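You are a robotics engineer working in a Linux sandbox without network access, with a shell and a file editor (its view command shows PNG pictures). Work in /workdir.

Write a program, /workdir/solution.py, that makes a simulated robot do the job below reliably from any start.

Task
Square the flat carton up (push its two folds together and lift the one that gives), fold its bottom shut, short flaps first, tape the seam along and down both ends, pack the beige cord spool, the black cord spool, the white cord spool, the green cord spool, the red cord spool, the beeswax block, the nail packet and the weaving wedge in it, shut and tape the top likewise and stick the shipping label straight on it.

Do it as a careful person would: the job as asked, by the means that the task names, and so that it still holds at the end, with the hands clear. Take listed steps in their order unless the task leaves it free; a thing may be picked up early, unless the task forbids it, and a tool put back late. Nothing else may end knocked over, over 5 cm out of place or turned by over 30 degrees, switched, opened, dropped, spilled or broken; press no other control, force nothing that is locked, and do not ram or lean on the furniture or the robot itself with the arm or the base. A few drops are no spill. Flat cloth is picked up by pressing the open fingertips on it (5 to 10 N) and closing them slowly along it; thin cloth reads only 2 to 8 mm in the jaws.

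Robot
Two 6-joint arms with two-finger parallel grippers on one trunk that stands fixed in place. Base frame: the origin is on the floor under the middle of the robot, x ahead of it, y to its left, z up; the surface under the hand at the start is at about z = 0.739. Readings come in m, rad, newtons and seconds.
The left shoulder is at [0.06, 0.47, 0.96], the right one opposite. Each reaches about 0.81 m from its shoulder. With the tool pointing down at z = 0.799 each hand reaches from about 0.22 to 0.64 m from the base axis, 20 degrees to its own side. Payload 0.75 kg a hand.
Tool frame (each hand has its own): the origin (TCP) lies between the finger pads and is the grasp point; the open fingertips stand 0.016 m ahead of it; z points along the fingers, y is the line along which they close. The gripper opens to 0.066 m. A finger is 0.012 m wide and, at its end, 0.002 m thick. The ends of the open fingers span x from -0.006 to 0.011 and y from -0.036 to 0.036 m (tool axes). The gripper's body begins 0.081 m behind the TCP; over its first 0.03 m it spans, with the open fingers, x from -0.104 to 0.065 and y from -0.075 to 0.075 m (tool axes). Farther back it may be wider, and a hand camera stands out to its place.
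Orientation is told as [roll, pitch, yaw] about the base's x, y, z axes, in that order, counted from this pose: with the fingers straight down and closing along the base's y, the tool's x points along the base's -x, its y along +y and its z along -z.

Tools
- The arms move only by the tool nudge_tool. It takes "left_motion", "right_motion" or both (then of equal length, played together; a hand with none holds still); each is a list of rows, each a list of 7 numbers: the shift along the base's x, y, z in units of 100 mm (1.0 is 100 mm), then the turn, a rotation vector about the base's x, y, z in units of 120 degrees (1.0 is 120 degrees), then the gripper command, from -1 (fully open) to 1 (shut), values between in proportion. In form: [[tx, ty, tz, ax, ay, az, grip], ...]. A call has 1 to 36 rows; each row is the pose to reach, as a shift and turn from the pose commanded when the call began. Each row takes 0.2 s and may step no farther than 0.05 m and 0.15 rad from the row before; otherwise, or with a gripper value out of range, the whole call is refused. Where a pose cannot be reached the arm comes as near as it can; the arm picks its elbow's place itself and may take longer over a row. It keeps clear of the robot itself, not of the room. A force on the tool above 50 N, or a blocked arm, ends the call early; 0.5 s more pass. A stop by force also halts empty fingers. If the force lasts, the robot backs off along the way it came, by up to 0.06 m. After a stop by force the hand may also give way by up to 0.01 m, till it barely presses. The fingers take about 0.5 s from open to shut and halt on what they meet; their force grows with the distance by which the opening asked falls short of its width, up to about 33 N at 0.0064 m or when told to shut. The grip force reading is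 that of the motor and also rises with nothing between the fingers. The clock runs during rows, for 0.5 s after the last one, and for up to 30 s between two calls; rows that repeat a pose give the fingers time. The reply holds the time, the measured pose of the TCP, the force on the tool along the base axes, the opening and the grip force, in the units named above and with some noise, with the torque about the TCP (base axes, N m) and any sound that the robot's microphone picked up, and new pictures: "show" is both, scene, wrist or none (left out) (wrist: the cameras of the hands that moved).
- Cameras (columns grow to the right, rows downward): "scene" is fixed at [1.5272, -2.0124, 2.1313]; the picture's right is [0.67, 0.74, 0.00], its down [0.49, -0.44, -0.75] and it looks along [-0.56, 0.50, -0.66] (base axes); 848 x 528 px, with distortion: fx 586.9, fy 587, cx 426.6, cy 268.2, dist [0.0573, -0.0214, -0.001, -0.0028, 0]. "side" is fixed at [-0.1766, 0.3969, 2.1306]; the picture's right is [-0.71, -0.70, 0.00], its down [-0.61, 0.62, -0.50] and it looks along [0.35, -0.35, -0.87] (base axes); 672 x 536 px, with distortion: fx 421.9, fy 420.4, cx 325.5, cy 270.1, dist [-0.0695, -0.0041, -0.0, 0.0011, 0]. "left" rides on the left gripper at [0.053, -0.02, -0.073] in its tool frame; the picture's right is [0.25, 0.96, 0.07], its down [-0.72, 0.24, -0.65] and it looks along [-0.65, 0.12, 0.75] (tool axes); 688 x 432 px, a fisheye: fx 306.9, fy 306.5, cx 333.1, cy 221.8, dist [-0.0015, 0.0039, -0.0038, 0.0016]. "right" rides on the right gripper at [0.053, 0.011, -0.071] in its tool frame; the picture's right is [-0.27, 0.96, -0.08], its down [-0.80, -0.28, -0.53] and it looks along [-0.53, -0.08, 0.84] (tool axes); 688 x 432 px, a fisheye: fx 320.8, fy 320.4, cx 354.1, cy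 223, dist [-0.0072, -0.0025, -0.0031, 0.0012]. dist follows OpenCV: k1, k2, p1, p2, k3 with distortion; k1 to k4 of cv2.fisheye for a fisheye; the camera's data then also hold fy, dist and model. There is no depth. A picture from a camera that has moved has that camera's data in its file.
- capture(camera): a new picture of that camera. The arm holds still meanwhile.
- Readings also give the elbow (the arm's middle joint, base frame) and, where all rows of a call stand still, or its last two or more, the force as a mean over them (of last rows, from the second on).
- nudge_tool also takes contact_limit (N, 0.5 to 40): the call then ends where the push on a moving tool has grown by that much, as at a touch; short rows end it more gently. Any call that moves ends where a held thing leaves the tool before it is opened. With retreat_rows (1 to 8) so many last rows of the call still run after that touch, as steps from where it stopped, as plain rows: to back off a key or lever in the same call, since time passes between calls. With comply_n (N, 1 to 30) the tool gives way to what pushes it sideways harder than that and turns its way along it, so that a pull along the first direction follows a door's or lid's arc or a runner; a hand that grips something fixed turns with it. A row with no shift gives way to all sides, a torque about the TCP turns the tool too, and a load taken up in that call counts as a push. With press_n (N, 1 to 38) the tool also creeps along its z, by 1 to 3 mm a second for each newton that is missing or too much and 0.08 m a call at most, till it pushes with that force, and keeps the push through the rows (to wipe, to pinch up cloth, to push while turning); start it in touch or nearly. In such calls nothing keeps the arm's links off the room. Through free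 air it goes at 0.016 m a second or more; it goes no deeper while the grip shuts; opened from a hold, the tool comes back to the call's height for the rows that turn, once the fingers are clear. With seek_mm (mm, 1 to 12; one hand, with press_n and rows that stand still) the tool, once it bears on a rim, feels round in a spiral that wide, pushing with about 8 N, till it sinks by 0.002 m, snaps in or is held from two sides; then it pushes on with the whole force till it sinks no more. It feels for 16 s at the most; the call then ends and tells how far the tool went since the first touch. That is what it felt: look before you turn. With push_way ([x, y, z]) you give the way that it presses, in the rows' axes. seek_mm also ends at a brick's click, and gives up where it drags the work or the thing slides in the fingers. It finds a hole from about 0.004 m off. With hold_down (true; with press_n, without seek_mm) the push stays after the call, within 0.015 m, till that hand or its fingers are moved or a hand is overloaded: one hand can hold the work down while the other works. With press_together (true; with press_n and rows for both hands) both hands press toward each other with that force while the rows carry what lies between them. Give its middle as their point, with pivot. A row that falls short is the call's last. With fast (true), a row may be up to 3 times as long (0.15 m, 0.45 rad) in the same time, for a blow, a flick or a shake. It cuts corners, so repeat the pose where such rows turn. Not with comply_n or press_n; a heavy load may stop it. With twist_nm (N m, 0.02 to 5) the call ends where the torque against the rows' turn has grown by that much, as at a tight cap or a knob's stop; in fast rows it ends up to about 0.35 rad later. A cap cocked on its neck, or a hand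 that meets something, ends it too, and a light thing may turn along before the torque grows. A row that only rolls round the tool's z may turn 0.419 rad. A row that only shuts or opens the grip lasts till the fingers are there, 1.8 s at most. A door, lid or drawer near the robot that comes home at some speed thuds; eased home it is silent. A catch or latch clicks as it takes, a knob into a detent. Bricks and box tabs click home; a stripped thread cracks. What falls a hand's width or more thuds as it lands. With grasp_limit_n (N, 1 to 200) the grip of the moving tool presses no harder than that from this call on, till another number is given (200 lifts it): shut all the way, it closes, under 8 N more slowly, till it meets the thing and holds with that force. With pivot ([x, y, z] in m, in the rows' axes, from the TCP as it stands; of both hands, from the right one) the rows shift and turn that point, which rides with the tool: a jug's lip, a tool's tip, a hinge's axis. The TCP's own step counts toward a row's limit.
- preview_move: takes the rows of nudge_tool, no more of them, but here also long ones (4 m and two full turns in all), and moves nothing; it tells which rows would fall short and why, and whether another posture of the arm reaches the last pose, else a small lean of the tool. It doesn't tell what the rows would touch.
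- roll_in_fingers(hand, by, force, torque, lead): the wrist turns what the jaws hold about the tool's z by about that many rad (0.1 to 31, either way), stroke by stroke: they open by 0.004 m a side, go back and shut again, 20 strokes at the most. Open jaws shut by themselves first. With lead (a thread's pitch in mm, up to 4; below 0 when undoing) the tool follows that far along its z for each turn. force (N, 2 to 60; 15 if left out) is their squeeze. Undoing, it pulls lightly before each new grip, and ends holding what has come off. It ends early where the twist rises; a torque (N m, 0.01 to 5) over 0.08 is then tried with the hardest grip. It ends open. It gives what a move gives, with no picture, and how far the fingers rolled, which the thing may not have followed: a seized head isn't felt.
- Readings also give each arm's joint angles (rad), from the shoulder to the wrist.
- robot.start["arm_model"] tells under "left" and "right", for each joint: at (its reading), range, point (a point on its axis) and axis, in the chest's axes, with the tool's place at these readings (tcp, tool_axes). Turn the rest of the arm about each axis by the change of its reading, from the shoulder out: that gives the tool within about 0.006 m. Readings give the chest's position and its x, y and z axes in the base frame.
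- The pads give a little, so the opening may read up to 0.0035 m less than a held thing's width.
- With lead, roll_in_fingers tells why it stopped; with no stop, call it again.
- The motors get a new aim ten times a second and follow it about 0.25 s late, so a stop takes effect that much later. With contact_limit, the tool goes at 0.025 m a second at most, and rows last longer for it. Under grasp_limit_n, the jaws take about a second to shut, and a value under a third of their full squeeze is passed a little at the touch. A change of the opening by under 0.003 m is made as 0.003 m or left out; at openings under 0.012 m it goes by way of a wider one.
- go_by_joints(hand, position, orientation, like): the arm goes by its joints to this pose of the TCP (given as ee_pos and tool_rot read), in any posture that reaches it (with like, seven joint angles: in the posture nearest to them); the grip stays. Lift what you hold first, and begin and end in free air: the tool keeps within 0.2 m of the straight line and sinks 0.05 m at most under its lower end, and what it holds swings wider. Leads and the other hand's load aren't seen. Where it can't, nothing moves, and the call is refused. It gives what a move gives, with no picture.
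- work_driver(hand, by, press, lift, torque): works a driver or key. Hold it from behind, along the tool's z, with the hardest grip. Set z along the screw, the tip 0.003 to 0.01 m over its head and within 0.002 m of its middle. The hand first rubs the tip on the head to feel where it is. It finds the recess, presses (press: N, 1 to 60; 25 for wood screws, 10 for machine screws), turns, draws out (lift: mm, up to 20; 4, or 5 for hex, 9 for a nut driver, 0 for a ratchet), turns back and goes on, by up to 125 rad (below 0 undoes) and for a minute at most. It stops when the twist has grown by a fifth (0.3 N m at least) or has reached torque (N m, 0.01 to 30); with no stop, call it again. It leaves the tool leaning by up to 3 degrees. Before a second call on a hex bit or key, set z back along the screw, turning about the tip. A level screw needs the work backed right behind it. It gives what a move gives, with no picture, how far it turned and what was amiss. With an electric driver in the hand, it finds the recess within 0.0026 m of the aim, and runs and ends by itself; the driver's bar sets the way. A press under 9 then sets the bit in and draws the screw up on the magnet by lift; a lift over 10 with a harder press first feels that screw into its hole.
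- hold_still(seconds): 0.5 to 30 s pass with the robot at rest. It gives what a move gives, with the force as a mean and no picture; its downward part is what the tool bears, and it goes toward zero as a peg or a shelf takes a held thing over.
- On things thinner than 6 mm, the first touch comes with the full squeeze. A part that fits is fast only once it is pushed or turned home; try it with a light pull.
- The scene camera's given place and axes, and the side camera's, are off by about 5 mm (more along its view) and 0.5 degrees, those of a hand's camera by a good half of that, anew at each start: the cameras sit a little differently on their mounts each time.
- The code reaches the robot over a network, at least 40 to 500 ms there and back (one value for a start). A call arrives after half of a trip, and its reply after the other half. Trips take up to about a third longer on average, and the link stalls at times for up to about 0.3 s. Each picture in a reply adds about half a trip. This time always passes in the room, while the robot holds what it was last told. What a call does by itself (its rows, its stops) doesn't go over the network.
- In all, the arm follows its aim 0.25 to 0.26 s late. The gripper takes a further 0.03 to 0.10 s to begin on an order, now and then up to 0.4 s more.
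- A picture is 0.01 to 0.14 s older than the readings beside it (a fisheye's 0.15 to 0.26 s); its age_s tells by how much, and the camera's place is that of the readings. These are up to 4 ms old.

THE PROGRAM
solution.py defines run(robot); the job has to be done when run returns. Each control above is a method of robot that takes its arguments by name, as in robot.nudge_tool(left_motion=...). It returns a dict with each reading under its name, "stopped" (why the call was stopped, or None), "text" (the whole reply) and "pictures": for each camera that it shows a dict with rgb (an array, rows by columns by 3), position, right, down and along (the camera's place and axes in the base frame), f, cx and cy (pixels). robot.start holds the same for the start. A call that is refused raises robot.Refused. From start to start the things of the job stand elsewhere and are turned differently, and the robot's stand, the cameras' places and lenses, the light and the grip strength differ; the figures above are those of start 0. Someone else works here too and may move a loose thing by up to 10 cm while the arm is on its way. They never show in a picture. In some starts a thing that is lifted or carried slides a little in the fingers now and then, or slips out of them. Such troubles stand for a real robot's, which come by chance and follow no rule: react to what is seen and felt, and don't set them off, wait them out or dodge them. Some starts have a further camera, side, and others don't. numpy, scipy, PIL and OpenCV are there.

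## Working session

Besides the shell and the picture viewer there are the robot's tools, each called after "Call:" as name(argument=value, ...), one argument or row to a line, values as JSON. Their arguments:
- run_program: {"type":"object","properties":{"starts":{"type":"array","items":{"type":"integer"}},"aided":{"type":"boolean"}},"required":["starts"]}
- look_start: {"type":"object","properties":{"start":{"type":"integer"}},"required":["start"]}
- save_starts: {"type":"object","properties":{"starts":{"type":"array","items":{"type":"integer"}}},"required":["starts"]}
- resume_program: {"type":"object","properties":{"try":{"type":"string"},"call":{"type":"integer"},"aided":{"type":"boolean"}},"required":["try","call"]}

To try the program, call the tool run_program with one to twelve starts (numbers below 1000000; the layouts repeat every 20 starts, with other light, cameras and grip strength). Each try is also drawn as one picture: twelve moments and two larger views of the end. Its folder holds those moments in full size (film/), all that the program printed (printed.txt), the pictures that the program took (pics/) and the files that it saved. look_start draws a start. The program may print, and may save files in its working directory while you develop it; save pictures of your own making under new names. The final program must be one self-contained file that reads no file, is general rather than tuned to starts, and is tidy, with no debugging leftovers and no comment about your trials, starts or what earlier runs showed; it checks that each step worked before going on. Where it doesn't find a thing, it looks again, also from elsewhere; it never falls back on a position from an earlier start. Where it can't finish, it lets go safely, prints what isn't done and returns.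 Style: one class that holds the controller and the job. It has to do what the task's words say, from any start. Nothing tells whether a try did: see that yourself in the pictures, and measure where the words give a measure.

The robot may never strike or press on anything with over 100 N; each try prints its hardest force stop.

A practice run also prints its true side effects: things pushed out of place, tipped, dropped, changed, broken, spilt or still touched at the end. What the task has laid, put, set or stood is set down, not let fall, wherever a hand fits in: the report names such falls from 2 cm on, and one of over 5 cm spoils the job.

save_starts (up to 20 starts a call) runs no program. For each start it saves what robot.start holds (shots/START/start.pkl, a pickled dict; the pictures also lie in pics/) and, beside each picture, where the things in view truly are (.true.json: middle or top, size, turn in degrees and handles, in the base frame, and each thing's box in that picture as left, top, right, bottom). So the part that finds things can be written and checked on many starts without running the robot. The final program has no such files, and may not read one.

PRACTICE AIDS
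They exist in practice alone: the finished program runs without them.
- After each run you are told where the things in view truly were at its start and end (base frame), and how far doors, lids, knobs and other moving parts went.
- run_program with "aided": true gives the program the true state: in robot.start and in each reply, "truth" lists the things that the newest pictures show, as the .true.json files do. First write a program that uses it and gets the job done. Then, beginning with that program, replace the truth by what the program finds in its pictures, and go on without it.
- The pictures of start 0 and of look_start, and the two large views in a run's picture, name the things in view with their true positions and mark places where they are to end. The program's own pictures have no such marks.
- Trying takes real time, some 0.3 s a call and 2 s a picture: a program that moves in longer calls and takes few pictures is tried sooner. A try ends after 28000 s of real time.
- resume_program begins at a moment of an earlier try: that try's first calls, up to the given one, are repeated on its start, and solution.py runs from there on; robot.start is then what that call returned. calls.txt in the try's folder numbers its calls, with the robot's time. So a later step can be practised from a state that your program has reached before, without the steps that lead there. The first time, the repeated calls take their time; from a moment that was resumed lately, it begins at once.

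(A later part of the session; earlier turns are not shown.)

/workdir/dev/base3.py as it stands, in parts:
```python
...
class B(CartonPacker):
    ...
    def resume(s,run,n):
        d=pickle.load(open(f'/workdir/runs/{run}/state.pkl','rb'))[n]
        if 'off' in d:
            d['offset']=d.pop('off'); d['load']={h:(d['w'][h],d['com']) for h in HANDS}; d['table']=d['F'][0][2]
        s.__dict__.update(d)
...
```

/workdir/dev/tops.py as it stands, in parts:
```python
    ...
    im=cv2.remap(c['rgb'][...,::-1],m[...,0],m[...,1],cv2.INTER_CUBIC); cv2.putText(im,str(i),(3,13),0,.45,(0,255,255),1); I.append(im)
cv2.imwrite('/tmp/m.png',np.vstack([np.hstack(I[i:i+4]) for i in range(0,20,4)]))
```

Call:
run_program(
  starts=[0,1,2,3,4,6,7,8,11,12],
  aided=true,
)

```text
start 0: the program ran to its end; ended at 155 s after 64 calls; force stops 0; side effects: none; picture: runs/063_start0/film.png
truly, at the start (base frame, m): flat carton middle [0.435, 0.1, 0.741], turned -93.0 degrees; beige cord spool middle [0.423, 0.411, 0.761], turned -72.0 degrees; flat carton inside top [0.39, 0.102, 0.828], turned -93.0 degrees; black cord spool middle [0.318, 0.325, 0.761], turned -52.0 degrees; white cord spool middle [0.34, 0.416, 0.761], turned 34.0 degrees; green cord spool middle [0.618, 0.433, 0.761], turned 58.0 degrees; red cord spool middle [0.554, 0.403, 0.761], turned 98.0 degrees; beeswax block middle [0.501, 0.32, 0.751], turned -81.0 degrees; nail packet middle [0.411, 0.338, 0.755], turned -13.0 degrees; weaving wedge middle [0.619, 0.325, 0.749], turned -83.0 degrees; shipping label middle [0.565, -0.292, 0.814], turned -93.0 degrees; flat carton back bottom flap middle [0.332, -0.065, 0.751], turned to 0.0 degrees (shut 90.0, open 0.0); flat carton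 front bottom flap middle [0.341, 0.105, 0.741], turned to 0.0 degrees (shut 90.0, open 0.0); flat carton left bottom flap middle [0.347, 0.14, 0.748], turned to 0.0 degrees (shut 90.0, open 0.0); flat carton back wall middle [0.426, -0.07, 0.751], turned to 178.0 degrees (shut 90.0, open 0.0); flat carton left wall middle [0.436, 0.135, 0.748], turned to 2.0 degrees (shut 90.0, open 0.0)
truly, at the end (base frame, m): flat carton middle [0.435, 0.1, 0.741], turned -93.0 degrees; beige cord spool middle [0.423, 0.411, 0.761], turned -72.0 degrees; flat carton inside top [0.39, 0.102, 0.828], turned -93.0 degrees; black cord spool middle [0.318, 0.325, 0.761], turned -52.0 degrees; white cord spool middle [0.34, 0.416, 0.761], turned 34.0 degrees; green cord spool middle [0.618, 0.433, 0.761], turned 58.0 degrees; red cord spool middle [0.554, 0.403, 0.761], turned 98.0 degrees; beeswax block middle [0.501, 0.32, 0.751], turned -81.0 degrees; nail packet middle [0.411, 0.338, 0.755], turned -13.0 degrees; weaving wedge middle [0.619, 0.325, 0.749], turned -83.0 degrees; shipping label middle [0.565, -0.292, 0.814], turned -93.0 degrees; red tape gun middle [0.413, -0.401, 0.768], turned 7.0 degrees; label feeder middle [0.591, -0.294, 0.777], turned -93.0 degrees
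truly, parts that move: flat carton back bottom flap turns from 90 (shut) to 0 (open) degrees: 0 at the start, 0 to 0 on the way, 0 at the end; flat carton front bottom flap turns from 90 (shut) to 0 (open) degrees: 0 at the start, 0 to 0 on the way, 0 at the end; flat carton left bottom flap turns from 90 (shut) to 0 (open) degrees: 0 at the start, 0 to 0 on the way, 0 at the end; flat carton back wall turns from 90 (shut) to 0 (open) degrees: 178 at the start, 178 to 178 on the way, 178 at the end; flat carton left wall turns from 90 (shut) to 0 (open) degrees: 2 at the start, 2 to 2 on the way, 2 at the end; flat carton right bottom flap turns from 90 (shut) to 0 (open) degrees: -0 at the start, -0 to -0 on the way, -0 at the end; flat carton back top flap turns from 90 (shut) to 0 (open) degrees: 0 at the start, 0 to 0 on the way, 0 at the end; flat carton front top flap turns from 90 (shut) to 0 (open) degrees: 0 at the start, 0 to 0 on the way, 0 at the end

start 1: the program ran to its end; ended at 145 s after 64 calls; force stops 0; side effects: none; picture: runs/063_start1/film.png
truly, at the start (base frame, m): flat carton middle [0.407, 0.149, 0.74], turned -83.0 degrees; beige cord spool middle [0.403, 0.549, 0.758], turned -68.0 degrees; flat carton inside top [0.363, 0.143, 0.826], turned -83.0 degrees; black cord spool middle [0.303, 0.372, 0.758], turned -58.0 degrees; white cord spool middle [0.389, 0.441, 0.758], turned -18.0 degrees; green cord spool middle [0.403, 0.374, 0.758], turned 76.0 degrees; red cord spool middle [0.668, 0.443, 0.758], turned 150.0 degrees; beeswax block middle [0.477, 0.328, 0.75], turned -76.0 degrees; nail packet middle [0.533, 0.479, 0.754], turned -126.0 degrees; weaving wedge middle [0.568, 0.336, 0.748], turned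 -125.0 degrees; shipping label middle [0.706, -0.262, 0.813], turned -66.0 degrees; flat carton back bottom flap middle [0.335, -0.031, 0.749], turned to 0.0 degrees (shut 90.0, open 0.0); flat carton front bottom flap middle [0.314, 0.137, 0.74], turned to 0.0 degrees (shut 90.0, open 0.0); flat carton back wall middle [0.428, -0.02, 0.749], turned to 178.0 degrees (shut 90.0, open 0.0); flat carton left bottom flap middle [0.314, 0.173, 0.747], turned to 0.0 degrees (shut 90.0, open 0.0); flat carton left wall middle [0.403, 0.184, 0.747], turned to 2.0 degrees (shut 90.0, open 0.0)
truly, at the end (base frame, m): flat carton middle [0.407, 0.149, 0.74], turned -83.0 degrees; beige cord spool middle [0.403, 0.549, 0.758], turned -68.0 degrees; flat carton inside top [0.363, 0.143, 0.826], turned -83.0 degrees; black cord spool middle [0.303, 0.372, 0.758], turned -58.0 degrees; white cord spool middle [0.389, 0.441, 0.758], turned -18.0 degrees; green cord spool middle [0.403, 0.374, 0.758], turned 76.0 degrees; red cord spool middle [0.668, 0.443, 0.758], turned 150.0 degrees; beeswax block middle [0.477, 0.328, 0.75], turned -76.0 degrees; nail packet middle [0.533, 0.479, 0.754], turned -126.0 degrees; weaving wedge middle [0.568, 0.336, 0.748], turned -125.0 degrees; shipping label middle [0.706, -0.262, 0.813], turned -66.0 degrees; red tape gun middle [0.464, -0.363, 0.767], turned 8.0 degrees; flat carton left wall middle [0.403, 0.184, 0.747], turned to 2.0 degrees (shut 90.0, open 0.0); flat carton left top flap middle [0.492, 0.195, 0.747], turned to 0.0 degrees (shut 90.0, open 0.0); flat carton left bottom flap middle [0.314, 0.173, 0.747], turned to 0.0 degrees (shut 90.0, open 0.0)
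truly, parts that move: flat carton back bottom flap turns from 90 (shut) to 0 (open) degrees: 0 at the start, 0 to 0 on the way, 0 at the end; flat carton front bottom flap turns from 90 (shut) to 0 (open) degrees: 0 at the start, 0 to 0 on the way, 0 at the end; flat carton back wall turns from 90 (shut) to 0 (open) degrees: 178 at the start, 178 to 178 on the way, 178 at the end; flat carton left bottom flap turns from 90 (shut) to 0 (open) degrees: 0 at the start, 0 to 0 on the way, 0 at the end; flat carton left wall turns from 90 (shut) to 0 (open) degrees: 2 at the start, 2 to 2 on the way, 2 at the end; flat carton right bottom flap turns from 90 (shut) to 0 (open) degrees: -0 at the start, -0 to -0 on the way, -0 at the end; flat carton back top flap turns from 90 (shut) to 0 (open) degrees: 0 at the start, 0 to 0 on the way, 0 at the end; flat carton front top flap turns from 90 (shut) to 0 (open) degrees: 0 at the start, 0 to 0 on the way, 0 at the end

start 2: the program ran to its end; ended at 130 s after 64 calls; force stops 0; side effects: none; picture: runs/063_start2/film.png
truly, at the start (base frame, m): flat carton middle [0.433, 0.137, 0.74], turned -85.0 degrees; beige cord spool middle [0.271, 0.438, 0.76], turned -102.0 degrees; flat carton inside top [0.389, 0.133, 0.827], turned -85.0 degrees; black cord spool middle [0.302, 0.352, 0.76], turned -36.0 degrees; white cord spool middle [0.383, 0.455, 0.76], turned 33.0 degrees; green cord spool middle [0.412, 0.342, 0.76], turned 84.0 degrees; red cord spool middle [0.45, 0.45, 0.76], turned 97.0 degrees; beeswax block middle [0.571, 0.39, 0.75], turned 93.0 degrees; nail packet middle [0.496, 0.368, 0.754], turned 106.0 degrees; weaving wedge middle [0.524, 0.504, 0.748], turned -103.0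 degrees; shipping label middle [0.616, -0.234, 0.813], turned -85.0 degrees; flat carton back bottom flap middle [0.354, -0.04, 0.75], turned to 0.0 degrees (shut 90.0, open 0.0); flat carton front bottom flap middle [0.34, 0.129, 0.74], turned to 0.0 degrees (shut 90.0, open 0.0); flat carton left bottom flap middle [0.341, 0.164, 0.747], turned to 0.0 degrees (shut 90.0, open 0.0); flat carton back wall middle [0.448, -0.032, 0.75], turned to 178.0 degrees (shut 90.0, open 0.0); flat carton left wall middle [0.43, 0.172, 0.747], turned to 2.0 degrees (shut 90.0, open 0.0)
truly, at the end (base frame, m): beige cord spool middle [0.271, 0.438, 0.76], turned -102.0 degrees; flat carton inside top [0.389, 0.133, 0.827], turned -85.0 degrees; black cord spool middle [0.302, 0.352, 0.76], turned -36.0 degrees; white cord spool middle [0.383, 0.455, 0.76], turned 33.0 degrees; green cord spool middle [0.412, 0.342, 0.76], turned 84.0 degrees; red cord spool middle [0.45, 0.45, 0.76], turned 97.0 degrees; beeswax block middle [0.571, 0.39, 0.75], turned 93.0 degrees; nail packet middle [0.496, 0.368, 0.754], turned 106.0 degrees; weaving wedge middle [0.524, 0.504, 0.748], turned -103.0 degrees; shipping label middle [0.616, -0.234, 0.813], turned -85.0 degrees; red tape gun middle [0.48, -0.362, 0.767], turned 15.0 degrees; flat carton left wall middle [0.43, 0.172, 0.747], turned to 2.0 degrees (shut 90.0, open 0.0); flat carton left bottom flap middle [0.341, 0.164, 0.747], turned to 0.0 degrees (shut 90.0, open 0.0)
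truly, parts that move: flat carton back bottom flap turns from 90 (shut) to 0 (open) degrees: 0 at the start, 0 to 0 on the way, 0 at the end; flat carton front bottom flap turns from 90 (shut) to 0 (open) degrees: 0 at the start, 0 to 0 on the way, 0 at the end; flat carton left bottom flap turns from 90 (shut) to 0 (open) degrees: 0 at the start, 0 to 0 on the way, 0 at the end; flat carton back wall turns from 90 (shut) to 0 (open) degrees: 178 at the start, 178 to 178 on the way, 178 at the end; flat carton left wall turns from 90 (shut) to 0 (open) degrees: 2 at the start, 2 to 2 on the way, 2 at the end; flat carton right bottom flap turns from 90 (shut) to 0 (open) degrees: -0 at the start, -0 to -0 on the way, -0 at the end; flat carton back top flap turns from 90 (shut) to 0 (open) degrees: 0 at the start, 0 to 0 on the way, 0 at the end; flat carton front top flap turns from 90 (shut) to 0 (open) degrees: 0 at the start, 0 to 0 on the way, 0 at the end

start 3: the program ran to its end; ended at 144 s after 64 calls; force stops 0; side effects: none; picture: runs/063_start3/film.png
truly, at the start (base frame, m): flat carton middle [0.458, 0.104, 0.744], turned -97.0 degrees; beige cord spool middle [0.557, 0.399, 0.763], turned -100.0 degrees; flat carton inside top [0.414, 0.11, 0.831], turned -97.0 degrees; black cord spool middle [0.459, 0.385, 0.763], turned -62.0 degrees; white cord spool middle [0.329, 0.388, 0.763], turned 26.0 degrees; green cord spool middle [0.421, 0.277, 0.763], turned 36.0 degrees; red cord spool middle [0.537, 0.479, 0.763], turned 126.0 degrees; beeswax block middle [0.622, 0.322, 0.754], turned 97.0 degrees; nail packet middle [0.423, 0.511, 0.758], turned 27.0 degrees; weaving wedge middle [0.517, 0.281, 0.753], turned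 91.0 degrees; shipping label middle [0.635, -0.277, 0.818], turned -101.0 degrees; flat carton back bottom flap middle [0.343, -0.052, 0.754], turned to 0.0 degrees (shut 90.0, open 0.0); flat carton front bottom flap middle [0.365, 0.116, 0.744], turned to 0.0 degrees (shut 90.0, open 0.0); flat carton left bottom flap middle [0.373, 0.15, 0.751], turned to 0.0 degrees (shut 90.0, open 0.0); flat carton back wall middle [0.436, -0.064, 0.754], turned to 178.0 degrees (shut 90.0, open 0.0); flat carton left wall middle [0.462, 0.139, 0.751], turned to 2.0 degrees (shut 90.0, open 0.0)
truly, at the end (base frame, m): flat carton middle [0.458, 0.104, 0.744], turned -97.0 degrees; beige cord spool middle [0.557, 0.399, 0.763], turned -100.0 degrees; flat carton inside top [0.414, 0.11, 0.831], turned -97.0 degrees; black cord spool middle [0.459, 0.385, 0.763], turned -62.0 degrees; white cord spool middle [0.329, 0.388, 0.763], turned 26.0 degrees; green cord spool middle [0.421, 0.277, 0.763], turned 36.0 degrees; red cord spool middle [0.537, 0.479, 0.763], turned 126.0 degrees; beeswax block middle [0.622, 0.322, 0.754], turned 97.0 degrees; nail packet middle [0.423, 0.511, 0.758], turned 27.0 degrees; weaving wedge middle [0.517, 0.281, 0.753], turned 91.0 degrees; shipping label middle [0.635, -0.277, 0.818], turned -101.0 degrees; red tape gun middle [0.509, -0.402, 0.771], turned -37.0 degrees; label feeder middle [0.66, -0.282, 0.78], turned -101.0 degrees
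truly, parts that move: flat carton back bottom flap turns from 90 (shut) to 0 (open) degrees: 0 at the start, 0 to 0 on the way, 0 at the end; flat carton front bottom flap turns from 90 (shut) to 0 (open) degrees: 0 at the start, 0 to 0 on the way, 0 at the end; flat carton left bottom flap turns from 90 (shut) to 0 (open) degrees: 0 at the start, 0 to 0 on the way, 0 at the end; flat carton back wall turns from 90 (shut) to 0 (open) degrees: 178 at the start, 178 to 178 on the way, 178 at the end; flat carton left wall turns from 90 (shut) to 0 (open) degrees: 2 at the start, 2 to 2 on the way, 2 at the end; flat carton right bottom flap turns from 90 (shut) to 0 (open) degrees: -0 at the start, -0 to -0 on the way, -0 at the end; flat carton back top flap turns from 90 (shut) to 0 (open) degrees: 0 at the start, 0 to 0 on the way, 0 at the end; flat carton front top flap turns from 90 (shut) to 0 (open) degrees: 0 at the start, 0 to 0 on the way, 0 at the end

start 4: the program ran to its end; ended at 135 s after 64 calls; force stops 0; side effects: none; picture: runs/063_start4/film.png
truly, at the start (base frame, m): flat carton middle [0.46, 0.073, 0.732], turned -108.0 degrees; beige cord spool middle [0.586, 0.422, 0.753], turned -78.0 degrees; flat carton inside top [0.417, 0.087, 0.819], turned -108.0 degrees; black cord spool middle [0.453, 0.315, 0.753], turned -35.0 degrees; white cord spool middle [0.36, 0.3, 0.753], turned 12.0 degrees; green cord spool middle [0.477, 0.423, 0.753], turned 86.0 degrees; red cord spool middle [0.365, 0.484, 0.753], turned 112.0 degrees; beeswax block middle [0.698, 0.434, 0.743], turned 111.0 degrees; nail packet middle [0.56, 0.25, 0.745], turned 82.0 degrees; weaving wedge middle [0.647, 0.248, 0.741], turned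 -84.0 degrees; shipping label middle [0.68, -0.277, 0.806], turned -112.0 degrees; flat carton back bottom flap middle [0.318, -0.059, 0.742], turned to 0.0 degrees (shut 90.0, open 0.0); flat carton front bottom flap middle [0.37, 0.102, 0.732], turned to 0.0 degrees (shut 90.0, open 0.0); flat carton back wall middle [0.407, -0.089, 0.742], turned to 178.0 degrees (shut 90.0, open 0.0); flat carton left bottom flap middle [0.385, 0.134, 0.739], turned to 0.0 degrees (shut 90.0, open 0.0); flat carton left wall middle [0.471, 0.106, 0.739], turned to 2.0 degrees (shut 90.0, open 0.0)
truly, at the end (base frame, m): flat carton middle [0.46, 0.073, 0.732], turned -108.0 degrees; beige cord spool middle [0.586, 0.422, 0.753], turned -78.0 degrees; flat carton inside top [0.417, 0.087, 0.819], turned -108.0 degrees; black cord spool middle [0.453, 0.315, 0.753], turned -35.0 degrees; white cord spool middle [0.36, 0.3, 0.753], turned 12.0 degrees; green cord spool middle [0.477, 0.423, 0.753], turned 86.0 degrees; red cord spool middle [0.365, 0.484, 0.753], turned 112.0 degrees; beeswax block middle [0.698, 0.434, 0.743], turned 111.0 degrees; nail packet middle [0.56, 0.25, 0.745], turned 82.0 degrees; weaving wedge middle [0.647, 0.248, 0.741], turned -84.0 degrees; shipping label middle [0.68, -0.277, 0.806], turned -112.0 degrees; red tape gun middle [0.455, -0.447, 0.76], turned -11.0 degrees
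truly, parts that move: flat carton back bottom flap turns from 90 (shut) to 0 (open) degrees: 0 at the start, 0 to 0 on the way, 0 at the end; flat carton front bottom flap turns from 90 (shut) to 0 (open) degrees: 0 at the start, 0 to 0 on the way, 0 at the end; flat carton back wall turns from 90 (shut) to 0 (open) degrees: 178 at the start, 178 to 178 on the way, 178 at the end; flat carton left bottom flap turns from 90 (shut) to 0 (open) degrees: 0 at the start, 0 to 0 on the way, 0 at the end; flat carton left wall turns from 90 (shut) to 0 (open) degrees: 2 at the start, 2 to 2 on the way, 2 at the end; flat carton right bottom flap turns from 90 (shut) to 0 (open) degrees: -0 at the start, -0 to -0 on the way, -0 at the end; flat carton back top flap turns from 90 (shut) to 0 (open) degrees: 0 at the start, 0 to 0 on the way, 0 at the end; flat carton front top flap turns from 90 (shut) to 0 (open) degrees: 0 at the start, 0 to 0 on the way, 0 at the end

start 6: the program ran to its end; ended at 140 s after 64 calls; force stops 0; side effects: none; picture: runs/063_start6/film.png
truly, at the start (base frame, m): flat carton middle [0.43, 0.1, 0.745], turned -98.0 degrees; beige cord spool middle [0.445, 0.257, 0.766], turned -73.0 degrees; flat carton inside top [0.386, 0.106, 0.832], turned -98.0 degrees; black cord spool middle [0.634, 0.379, 0.766], turned -57.0 degrees; white cord spool middle [0.326, 0.384, 0.766], turned -23.0 degrees; green cord spool middle [0.354, 0.302, 0.766], turned 70.0 degrees; red cord spool middle [0.39, 0.479, 0.766], turned 118.0 degrees; beeswax block middle [0.536, 0.261, 0.755], turned -103.0 degrees; nail packet middle [0.502, 0.405, 0.759], turned -1.0 degrees; weaving wedge middle [0.615, 0.241, 0.754], turned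 -91.0 degrees; shipping label middle [0.483, -0.301, 0.818], turned -101.0 degrees; flat carton back bottom flap middle [0.314, -0.056, 0.755], turned to 0.0 degrees (shut 90.0, open 0.0); flat carton back wall middle [0.407, -0.068, 0.755], turned to 178.0 degrees (shut 90.0, open 0.0); flat carton front bottom flap middle [0.337, 0.113, 0.745], turned to 0.0 degrees (shut 90.0, open 0.0); flat carton left bottom flap middle [0.345, 0.147, 0.752], turned to 0.0 degrees (shut 90.0, open 0.0); flat carton back top flap middle [0.5, -0.081, 0.755], turned to 0.0 degrees (shut 90.0, open 0.0)
truly, at the end (base frame, m): flat carton middle [0.43, 0.1, 0.745], turned -98.0 degrees; beige cord spool middle [0.445, 0.257, 0.766], turned -73.0 degrees; flat carton inside top [0.386, 0.106, 0.832], turned -98.0 degrees; black cord spool middle [0.634, 0.379, 0.766], turned -57.0 degrees; white cord spool middle [0.326, 0.384, 0.766], turned -23.0 degrees; green cord spool middle [0.354, 0.302, 0.766], turned 70.0 degrees; red cord spool middle [0.39, 0.479, 0.766], turned 118.0 degrees; beeswax block middle [0.536, 0.261, 0.755], turned -103.0 degrees; nail packet middle [0.502, 0.405, 0.759], turned -1.0 degrees; weaving wedge middle [0.615, 0.241, 0.754], turned -91.0 degrees; shipping label middle [0.483, -0.301, 0.818], turned -101.0 degrees; red tape gun middle [0.505, -0.451, 0.772], turned -28.0 degrees; label feeder middle [0.509, -0.306, 0.781], turned -101.0 degrees; flat carton left bottom flap middle [0.345, 0.147, 0.752], turned to 0.0 degrees (shut 90.0, open 0.0)
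truly, parts that move: flat carton back bottom flap turns from 90 (shut) to 0 (open) degrees: 0 at the start, 0 to 0 on the way, 0 at the end; flat carton back wall turns from 90 (shut) to 0 (open) degrees: 178 at the start, 178 to 178 on the way, 178 at the end; flat carton front bottom flap turns from 90 (shut) to 0 (open) degrees: 0 at the start, 0 to 0 on the way, 0 at the end; flat carton left bottom flap turns from 90 (shut) to 0 (open) degrees: 0 at the start, 0 to 0 on the way, 0 at the end; flat carton back top flap turns from 90 (shut) to 0 (open) degrees: 0 at the start, 0 to 0 on the way, 0 at the end; flat carton left wall turns from 90 (shut) to 0 (open) degrees: 2 at the start, 2 to 2 on the way, 2 at the end; flat carton right bottom flap turns from 90 (shut) to 0 (open) degrees: -0 at the start, -0 to -0 on the way, -0 at the end; flat carton front top flap turns from 90 (shut) to 0 (open) degrees: 0 at the start, 0 to 0 on the way, 0 at the end

start 7: the program ran to its end; ended at 138 s after 64 calls; force stops 0; side effects: none; picture: runs/063_start7/film.png
truly, at the start (base frame, m): flat carton middle [0.447, 0.066, 0.745], turned -96.0 degrees; beige cord spool middle [0.379, 0.359, 0.765], turned -93.0 degrees; flat carton inside top [0.403, 0.071, 0.831], turned -96.0 degrees; black cord spool middle [0.476, 0.272, 0.765], turned -45.0 degrees; white cord spool middle [0.536, 0.366, 0.765], turned -4.0 degrees; green cord spool middle [0.334, 0.305, 0.765], turned 31.0 degrees; red cord spool middle [0.453, 0.342, 0.765], turned 115.0 degrees; beeswax block middle [0.568, 0.27, 0.754], turned -69.0 degrees; nail packet middle [0.666, 0.356, 0.757], turned -61.0 degrees; weaving wedge middle [0.636, 0.19, 0.753], turned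 -95.0 degrees; shipping label middle [0.557, -0.332, 0.818], turned -96.0 degrees; flat carton back bottom flap middle [0.336, -0.093, 0.755], turned to 0.0 degrees (shut 90.0, open 0.0); flat carton front bottom flap middle [0.354, 0.076, 0.745], turned to 0.0 degrees (shut 90.0, open 0.0); flat carton left bottom flap middle [0.361, 0.11, 0.752], turned to 0.0 degrees (shut 90.0, open 0.0); flat carton back wall middle [0.43, -0.103, 0.755], turned to 178.0 degrees (shut 90.0, open 0.0); flat carton right bottom flap middle [0.337, -0.129, 0.748], turned to -0.0 degrees (shut 90.0, open 0.0)
truly, at the end (base frame, m): flat carton middle [0.447, 0.066, 0.745], turned -96.0 degrees; beige cord spool middle [0.379, 0.359, 0.765], turned -93.0 degrees; flat carton inside top [0.403, 0.071, 0.831], turned -96.0 degrees; black cord spool middle [0.476, 0.272, 0.765], turned -45.0 degrees; white cord spool middle [0.536, 0.366, 0.765], turned -4.0 degrees; green cord spool middle [0.334, 0.305, 0.765], turned 31.0 degrees; red cord spool middle [0.453, 0.342, 0.765], turned 115.0 degrees; beeswax block middle [0.568, 0.27, 0.754], turned -69.0 degrees; nail packet middle [0.666, 0.356, 0.757], turned -61.0 degrees; weaving wedge middle [0.636, 0.19, 0.753], turned -95.0 degrees; shipping label middle [0.557, -0.332, 0.818], turned -96.0 degrees; red tape gun middle [0.4, -0.433, 0.772], turned 4.0 degrees; label feeder middle [0.583, -0.335, 0.78], turned -96.0 degrees
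truly, parts that move: flat carton back bottom flap turns from 90 (shut) to 0 (open) degrees: 0 at the start, 0 to 0 on the way, 0 at the end; flat carton front bottom flap turns from 90 (shut) to 0 (open) degrees: 0 at the start, 0 to 0 on the way, 0 at the end; flat carton left bottom flap turns from 90 (shut) to 0 (open) degrees: 0 at the start, 0 to 0 on the way, 0 at the end; flat carton back wall turns from 90 (shut) to 0 (open) degrees: 178 at the start, 178 to 178 on the way, 178 at the end; flat carton right bottom flap turns from 90 (shut) to 0 (open) degrees: -0 at the start, -0 to -0 on the way, -0 at the end; flat carton left wall turns from 90 (shut) to 0 (open) degrees: 2 at the start, 2 to 2 on the way, 2 at the end; flat carton back top flap turns from 90 (shut) to 0 (open) degrees: 0 at the start, 0 to 0 on the way, 0 at the end; flat carton front top flap turns from 90 (shut) to 0 (open) degrees: 0 at the start, 0 to 0 on the way, 0 at the end

start 8: the program ran to its end; ended at 132 s after 64 calls; force stops 0; side effects: none; picture: runs/063_start8/film.png
truly, at the start (base frame, m): flat carton middle [0.463, 0.072, 0.745], turned -94.0 degrees; beige cord spool middle [0.38, 0.379, 0.765], turned -79.0 degrees; flat carton inside top [0.418, 0.075, 0.832], turned -94.0 degrees; black cord spool middle [0.419, 0.291, 0.765], turned -77.0 degrees; white cord spool middle [0.471, 0.347, 0.765], turned 3.0 degrees; green cord spool middle [0.537, 0.357, 0.765], turned 58.0 degrees; red cord spool middle [0.346, 0.288, 0.765], turned 77.0 degrees; beeswax block middle [0.549, 0.279, 0.756], turned -104.0 degrees; nail packet middle [0.673, 0.355, 0.758], turned -81.0 degrees; weaving wedge middle [0.638, 0.232, 0.753], turned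 -122.0 degrees; shipping label middle [0.583, -0.324, 0.819], turned -94.0 degrees; flat carton back bottom flap middle [0.356, -0.09, 0.755], turned to 0.0 degrees (shut 90.0, open 0.0); flat carton front bottom flap middle [0.369, 0.079, 0.745], turned to 0.0 degrees (shut 90.0, open 0.0); flat carton left bottom flap middle [0.376, 0.114, 0.752], turned to 0.0 degrees (shut 90.0, open 0.0); flat carton back wall middle [0.45, -0.098, 0.755], turned to 178.0 degrees (shut 90.0, open 0.0); flat carton left wall middle [0.466, 0.107, 0.752], turned to 2.0 degrees (shut 90.0, open 0.0)
truly, at the end (base frame, m): flat carton middle [0.463, 0.072, 0.745], turned -94.0 degrees; beige cord spool middle [0.38, 0.379, 0.765], turned -79.0 degrees; flat carton inside top [0.418, 0.075, 0.832], turned -94.0 degrees; black cord spool middle [0.419, 0.291, 0.765], turned -77.0 degrees; white cord spool middle [0.471, 0.347, 0.765], turned 3.0 degrees; green cord spool middle [0.537, 0.357, 0.765], turned 58.0 degrees; red cord spool middle [0.346, 0.288, 0.765], turned 77.0 degrees; beeswax block middle [0.549, 0.279, 0.756], turned -104.0 degrees; nail packet middle [0.673, 0.355, 0.758], turned -81.0 degrees; weaving wedge middle [0.638, 0.232, 0.753], turned -122.0 degrees; shipping label middle [0.583, -0.324, 0.819], turned -94.0 degrees; red tape gun middle [0.428, -0.428, 0.772], turned 6.0 degrees; label feeder middle [0.608, -0.326, 0.781], turned -94.0 degrees
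truly, parts that move: flat carton back bottom flap turns from 90 (shut) to 0 (open) degrees: 0 at the start, 0 to 0 on the way, 0 at the end; flat carton front bottom flap turns from 90 (shut) to 0 (open) degrees: 0 at the start, 0 to 0 on the way, 0 at the end; flat carton left bottom flap turns from 90 (shut) to 0 (open) degrees: 0 at the start, 0 to 0 on the way, 0 at the end; flat carton back wall turns from 90 (shut) to 0 (open) degrees: 178 at the start, 178 to 178 on the way, 178 at the end; flat carton left wall turns from 90 (shut) to 0 (open) degrees: 2 at the start, 2 to 2 on the way, 2 at the end; flat carton right bottom flap turns from 90 (shut) to 0 (open) degrees: -0 at the start, -0 to -0 on the way, -0 at the end; flat carton back top flap turns from 90 (shut) to 0 (open) degrees: 0 at the start, 0 to 0 on the way, 0 at the end; flat carton front top flap turns from 90 (shut) to 0 (open) degrees: 0 at the start, 0 to 0 on the way, 0 at the end

start 11: the program ran to its end; ended at 126 s after 64 calls; force stops 0; side effects: none; picture: runs/063_start11/film.png
truly, at the start (base frame, m): flat carton middle [0.445, 0.098, 0.739], turned -89.0 degrees; beige cord spool middle [0.322, 0.342, 0.757], turned -84.0 degrees; flat carton inside top [0.401, 0.097, 0.825], turned -89.0 degrees; black cord spool middle [0.421, 0.413, 0.757], turned -47.0 degrees; white cord spool middle [0.498, 0.418, 0.757], turned -9.0 degrees; green cord spool middle [0.325, 0.413, 0.757], turned 54.0 degrees; red cord spool middle [0.406, 0.348, 0.757], turned 126.0 degrees; beeswax block middle [0.502, 0.314, 0.749], turned -100.0 degrees; nail packet middle [0.628, 0.395, 0.752], turned -69.0 degrees; weaving wedge middle [0.604, 0.262, 0.747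], turned -107.0 degrees; shipping label middle [0.603, -0.284, 0.812], turned -89.0 degrees; flat carton front bottom flap middle [0.351, 0.096, 0.739], turned to 0.0 degrees (shut 90.0, open 0.0); flat carton back bottom flap middle [0.355, -0.074, 0.748], turned to 0.0 degrees (shut 90.0, open 0.0); flat carton left bottom flap middle [0.355, 0.131, 0.746], turned to 0.0 degrees (shut 90.0, open 0.0); flat carton back wall middle [0.449, -0.072, 0.748], turned to 178.0 degrees (shut 90.0, open 0.0); flat carton left wall middle [0.444, 0.133, 0.746], turned to 2.0 degrees (shut 90.0, open 0.0)
truly, at the end (base frame, m): flat carton middle [0.445, 0.098, 0.739], turned -89.0 degrees; beige cord spool middle [0.322, 0.342, 0.757], turned -84.0 degrees; flat carton inside top [0.401, 0.097, 0.825], turned -89.0 degrees; black cord spool middle [0.421, 0.413, 0.757], turned -47.0 degrees; white cord spool middle [0.498, 0.418, 0.757], turned -9.0 degrees; green cord spool middle [0.325, 0.413, 0.757], turned 54.0 degrees; red cord spool middle [0.406, 0.348, 0.757], turned 126.0 degrees; beeswax block middle [0.502, 0.314, 0.749], turned -100.0 degrees; nail packet middle [0.628, 0.395, 0.752], turned -69.0 degrees; weaving wedge middle [0.604, 0.262, 0.747], turned -107.0 degrees; shipping label middle [0.603, -0.284, 0.812], turned -89.0 degrees; red tape gun middle [0.46, -0.403, 0.766], turned 11.0 degrees; label feeder middle [0.629, -0.283, 0.774], turned -89.0 degrees
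truly, parts that move: flat carton front bottom flap turns from 90 (shut) to 0 (open) degrees: 0 at the start, 0 to 0 on the way, 0 at the end; flat carton back bottom flap turns from 90 (shut) to 0 (open) degrees: 0 at the start, 0 to 0 on the way, 0 at the end; flat carton left bottom flap turns from 90 (shut) to 0 (open) degrees: 0 at the start, 0 to 0 on the way, 0 at the end; flat carton back wall turns from 90 (shut) to 0 (open) degrees: 178 at the start, 178 to 178 on the way, 178 at the end; flat carton left wall turns from 90 (shut) to 0 (open) degrees: 2 at the start, 2 to 2 on the way, 2 at the end; flat carton right bottom flap turns from 90 (shut) to 0 (open) degrees: -0 at the start, -0 to -0 on the way, -0 at the end; flat carton back top flap turns from 90 (shut) to 0 (open) degrees: 0 at the start, 0 to 0 on the way, 0 at the end; flat carton front top flap turns from 90 (shut) to 0 (open) degrees: 0 at the start, 0 to 0 on the way, 0 at the end

start 12: the program ran to its end; ended at 157 s after 64 calls; force stops 0; side effects: none; picture: runs/063_start12/film.png
truly, at the start (base frame, m): flat carton middle [0.425, 0.087, 0.732], turned -91.0 degrees; beige cord spool middle [0.31, 0.423, 0.751], turned -106.0 degrees; flat carton inside top [0.381, 0.088, 0.819], turned -91.0 degrees; black cord spool middle [0.512, 0.402, 0.751], turned -40.0 degrees; white cord spool middle [0.439, 0.313, 0.751], turned 22.0 degrees; green cord spool middle [0.413, 0.388, 0.751], turned 51.0 degrees; red cord spool middle [0.312, 0.339, 0.751], turned 84.0 degrees; beeswax block middle [0.514, 0.298, 0.741], turned -97.0 degrees; nail packet middle [0.623, 0.371, 0.745], turned -54.0 degrees; weaving wedge middle [0.605, 0.233, 0.74], turned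 -62.0 degrees; shipping label middle [0.566, -0.302, 0.805], turned -91.0 degrees; flat carton back bottom flap middle [0.327, -0.081, 0.742], turned to 0.0 degrees (shut 90.0, open 0.0); flat carton front bottom flap middle [0.332, 0.089, 0.732], turned to 0.0 degrees (shut 90.0, open 0.0); flat carton left bottom flap middle [0.336, 0.124, 0.739], turned to 0.0 degrees (shut 90.0, open 0.0); flat carton back wall middle [0.421, -0.083, 0.742], turned to 178.0 degrees (shut 90.0, open 0.0); flat carton left wall middle [0.426, 0.122, 0.739], turned to 2.0 degrees (shut 90.0, open 0.0)
truly, at the end (base frame, m): flat carton middle [0.425, 0.087, 0.732], turned -91.0 degrees; beige cord spool middle [0.31, 0.423, 0.751], turned -106.0 degrees; flat carton inside top [0.381, 0.088, 0.819], turned -91.0 degrees; black cord spool middle [0.512, 0.402, 0.751], turned -40.0 degrees; white cord spool middle [0.439, 0.313, 0.751], turned 22.0 degrees; green cord spool middle [0.413, 0.388, 0.751], turned 51.0 degrees; red cord spool middle [0.312, 0.339, 0.751], turned 84.0 degrees; beeswax block middle [0.514, 0.298, 0.741], turned -97.0 degrees; nail packet middle [0.623, 0.371, 0.745], turned -54.0 degrees; weaving wedge middle [0.605, 0.233, 0.74], turned -62.0 degrees; shipping label middle [0.566, -0.302, 0.805], turned -91.0 degrees; red tape gun middle [0.417, -0.414, 0.759], turned 9.0 degrees; label feeder middle [0.592, -0.303, 0.768], turned -91.0 degrees
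truly, parts that move: flat carton back bottom flap turns from 90 (shut) to 0 (open) degrees: 0 at the start, 0 to 0 on the way, 0 at the end; flat carton front bottom flap turns from 90 (shut) to 0 (open) degrees: 0 at the start, 0 to 0 on the way, 0 at the end; flat carton left bottom flap turns from 90 (shut) to 0 (open) degrees: 0 at the start, 0 to 0 on the way, 0 at the end; flat carton back wall turns from 90 (shut) to 0 (open) degrees: 178 at the start, 178 to 178 on the way, 178 at the end; flat carton left wall turns from 90 (shut) to 0 (open) degrees: 2 at the start, 2 to 2 on the way, 2 at the end; flat carton right bottom flap turns from 90 (shut) to 0 (open) degrees: -0 at the start, -0 to -0 on the way, -0 at the end; flat carton back top flap turns from 90 (shut) to 0 (open) degrees: 0 at the start, 0 to 0 on the way, 0 at the end; flat carton front top flap turns from 90 (shut) to 0 (open) degrees: 0 at the start, 0 to 0 on the way, 0 at the end
```

```bash
cd /workdir; cat runs/063_*/log.txt; cat > dev/pm.py <<'P'
# pm.py cols scale run:idx,idx ...  montage of captured pictures
import sys,cv2,glob,numpy as np
I=[]; n=int(sys.argv[1]); sc=float(sys.argv[2])
for a in sys.argv[3:]:
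    r,k=a.split(':')
    for d in sorted(glob.glob('/workdir/runs/'+r)):
        for i in eval('np.r_[%s]'%k.replace('-',':')):
            im=cv2.resize(cv2.imread(glob.glob(d+'/c%02d_*'%i)[0]),(int(688*sc),int(432*sc)),interpolation=cv2.INTER_AREA); cv2.putText(im,'%s:%d'%(d.split('start')[1],i),(3,13),0,.45,(0,255,255),1); I.append(im)
while len(I)%n: I.append(I[0]*0)
cv2.imwrite('/tmp/m.png',np.vstack([np.hstack(I[i:i+n]) for i in range(0,len(I),n)]))
P
python3 dev/pm.py 5 .42 063_start3:0-13,21-28
```

```text
END 64
END 64
END 64
END 64
END 64
END 64
END 64
END 64
END 64
END 64
```

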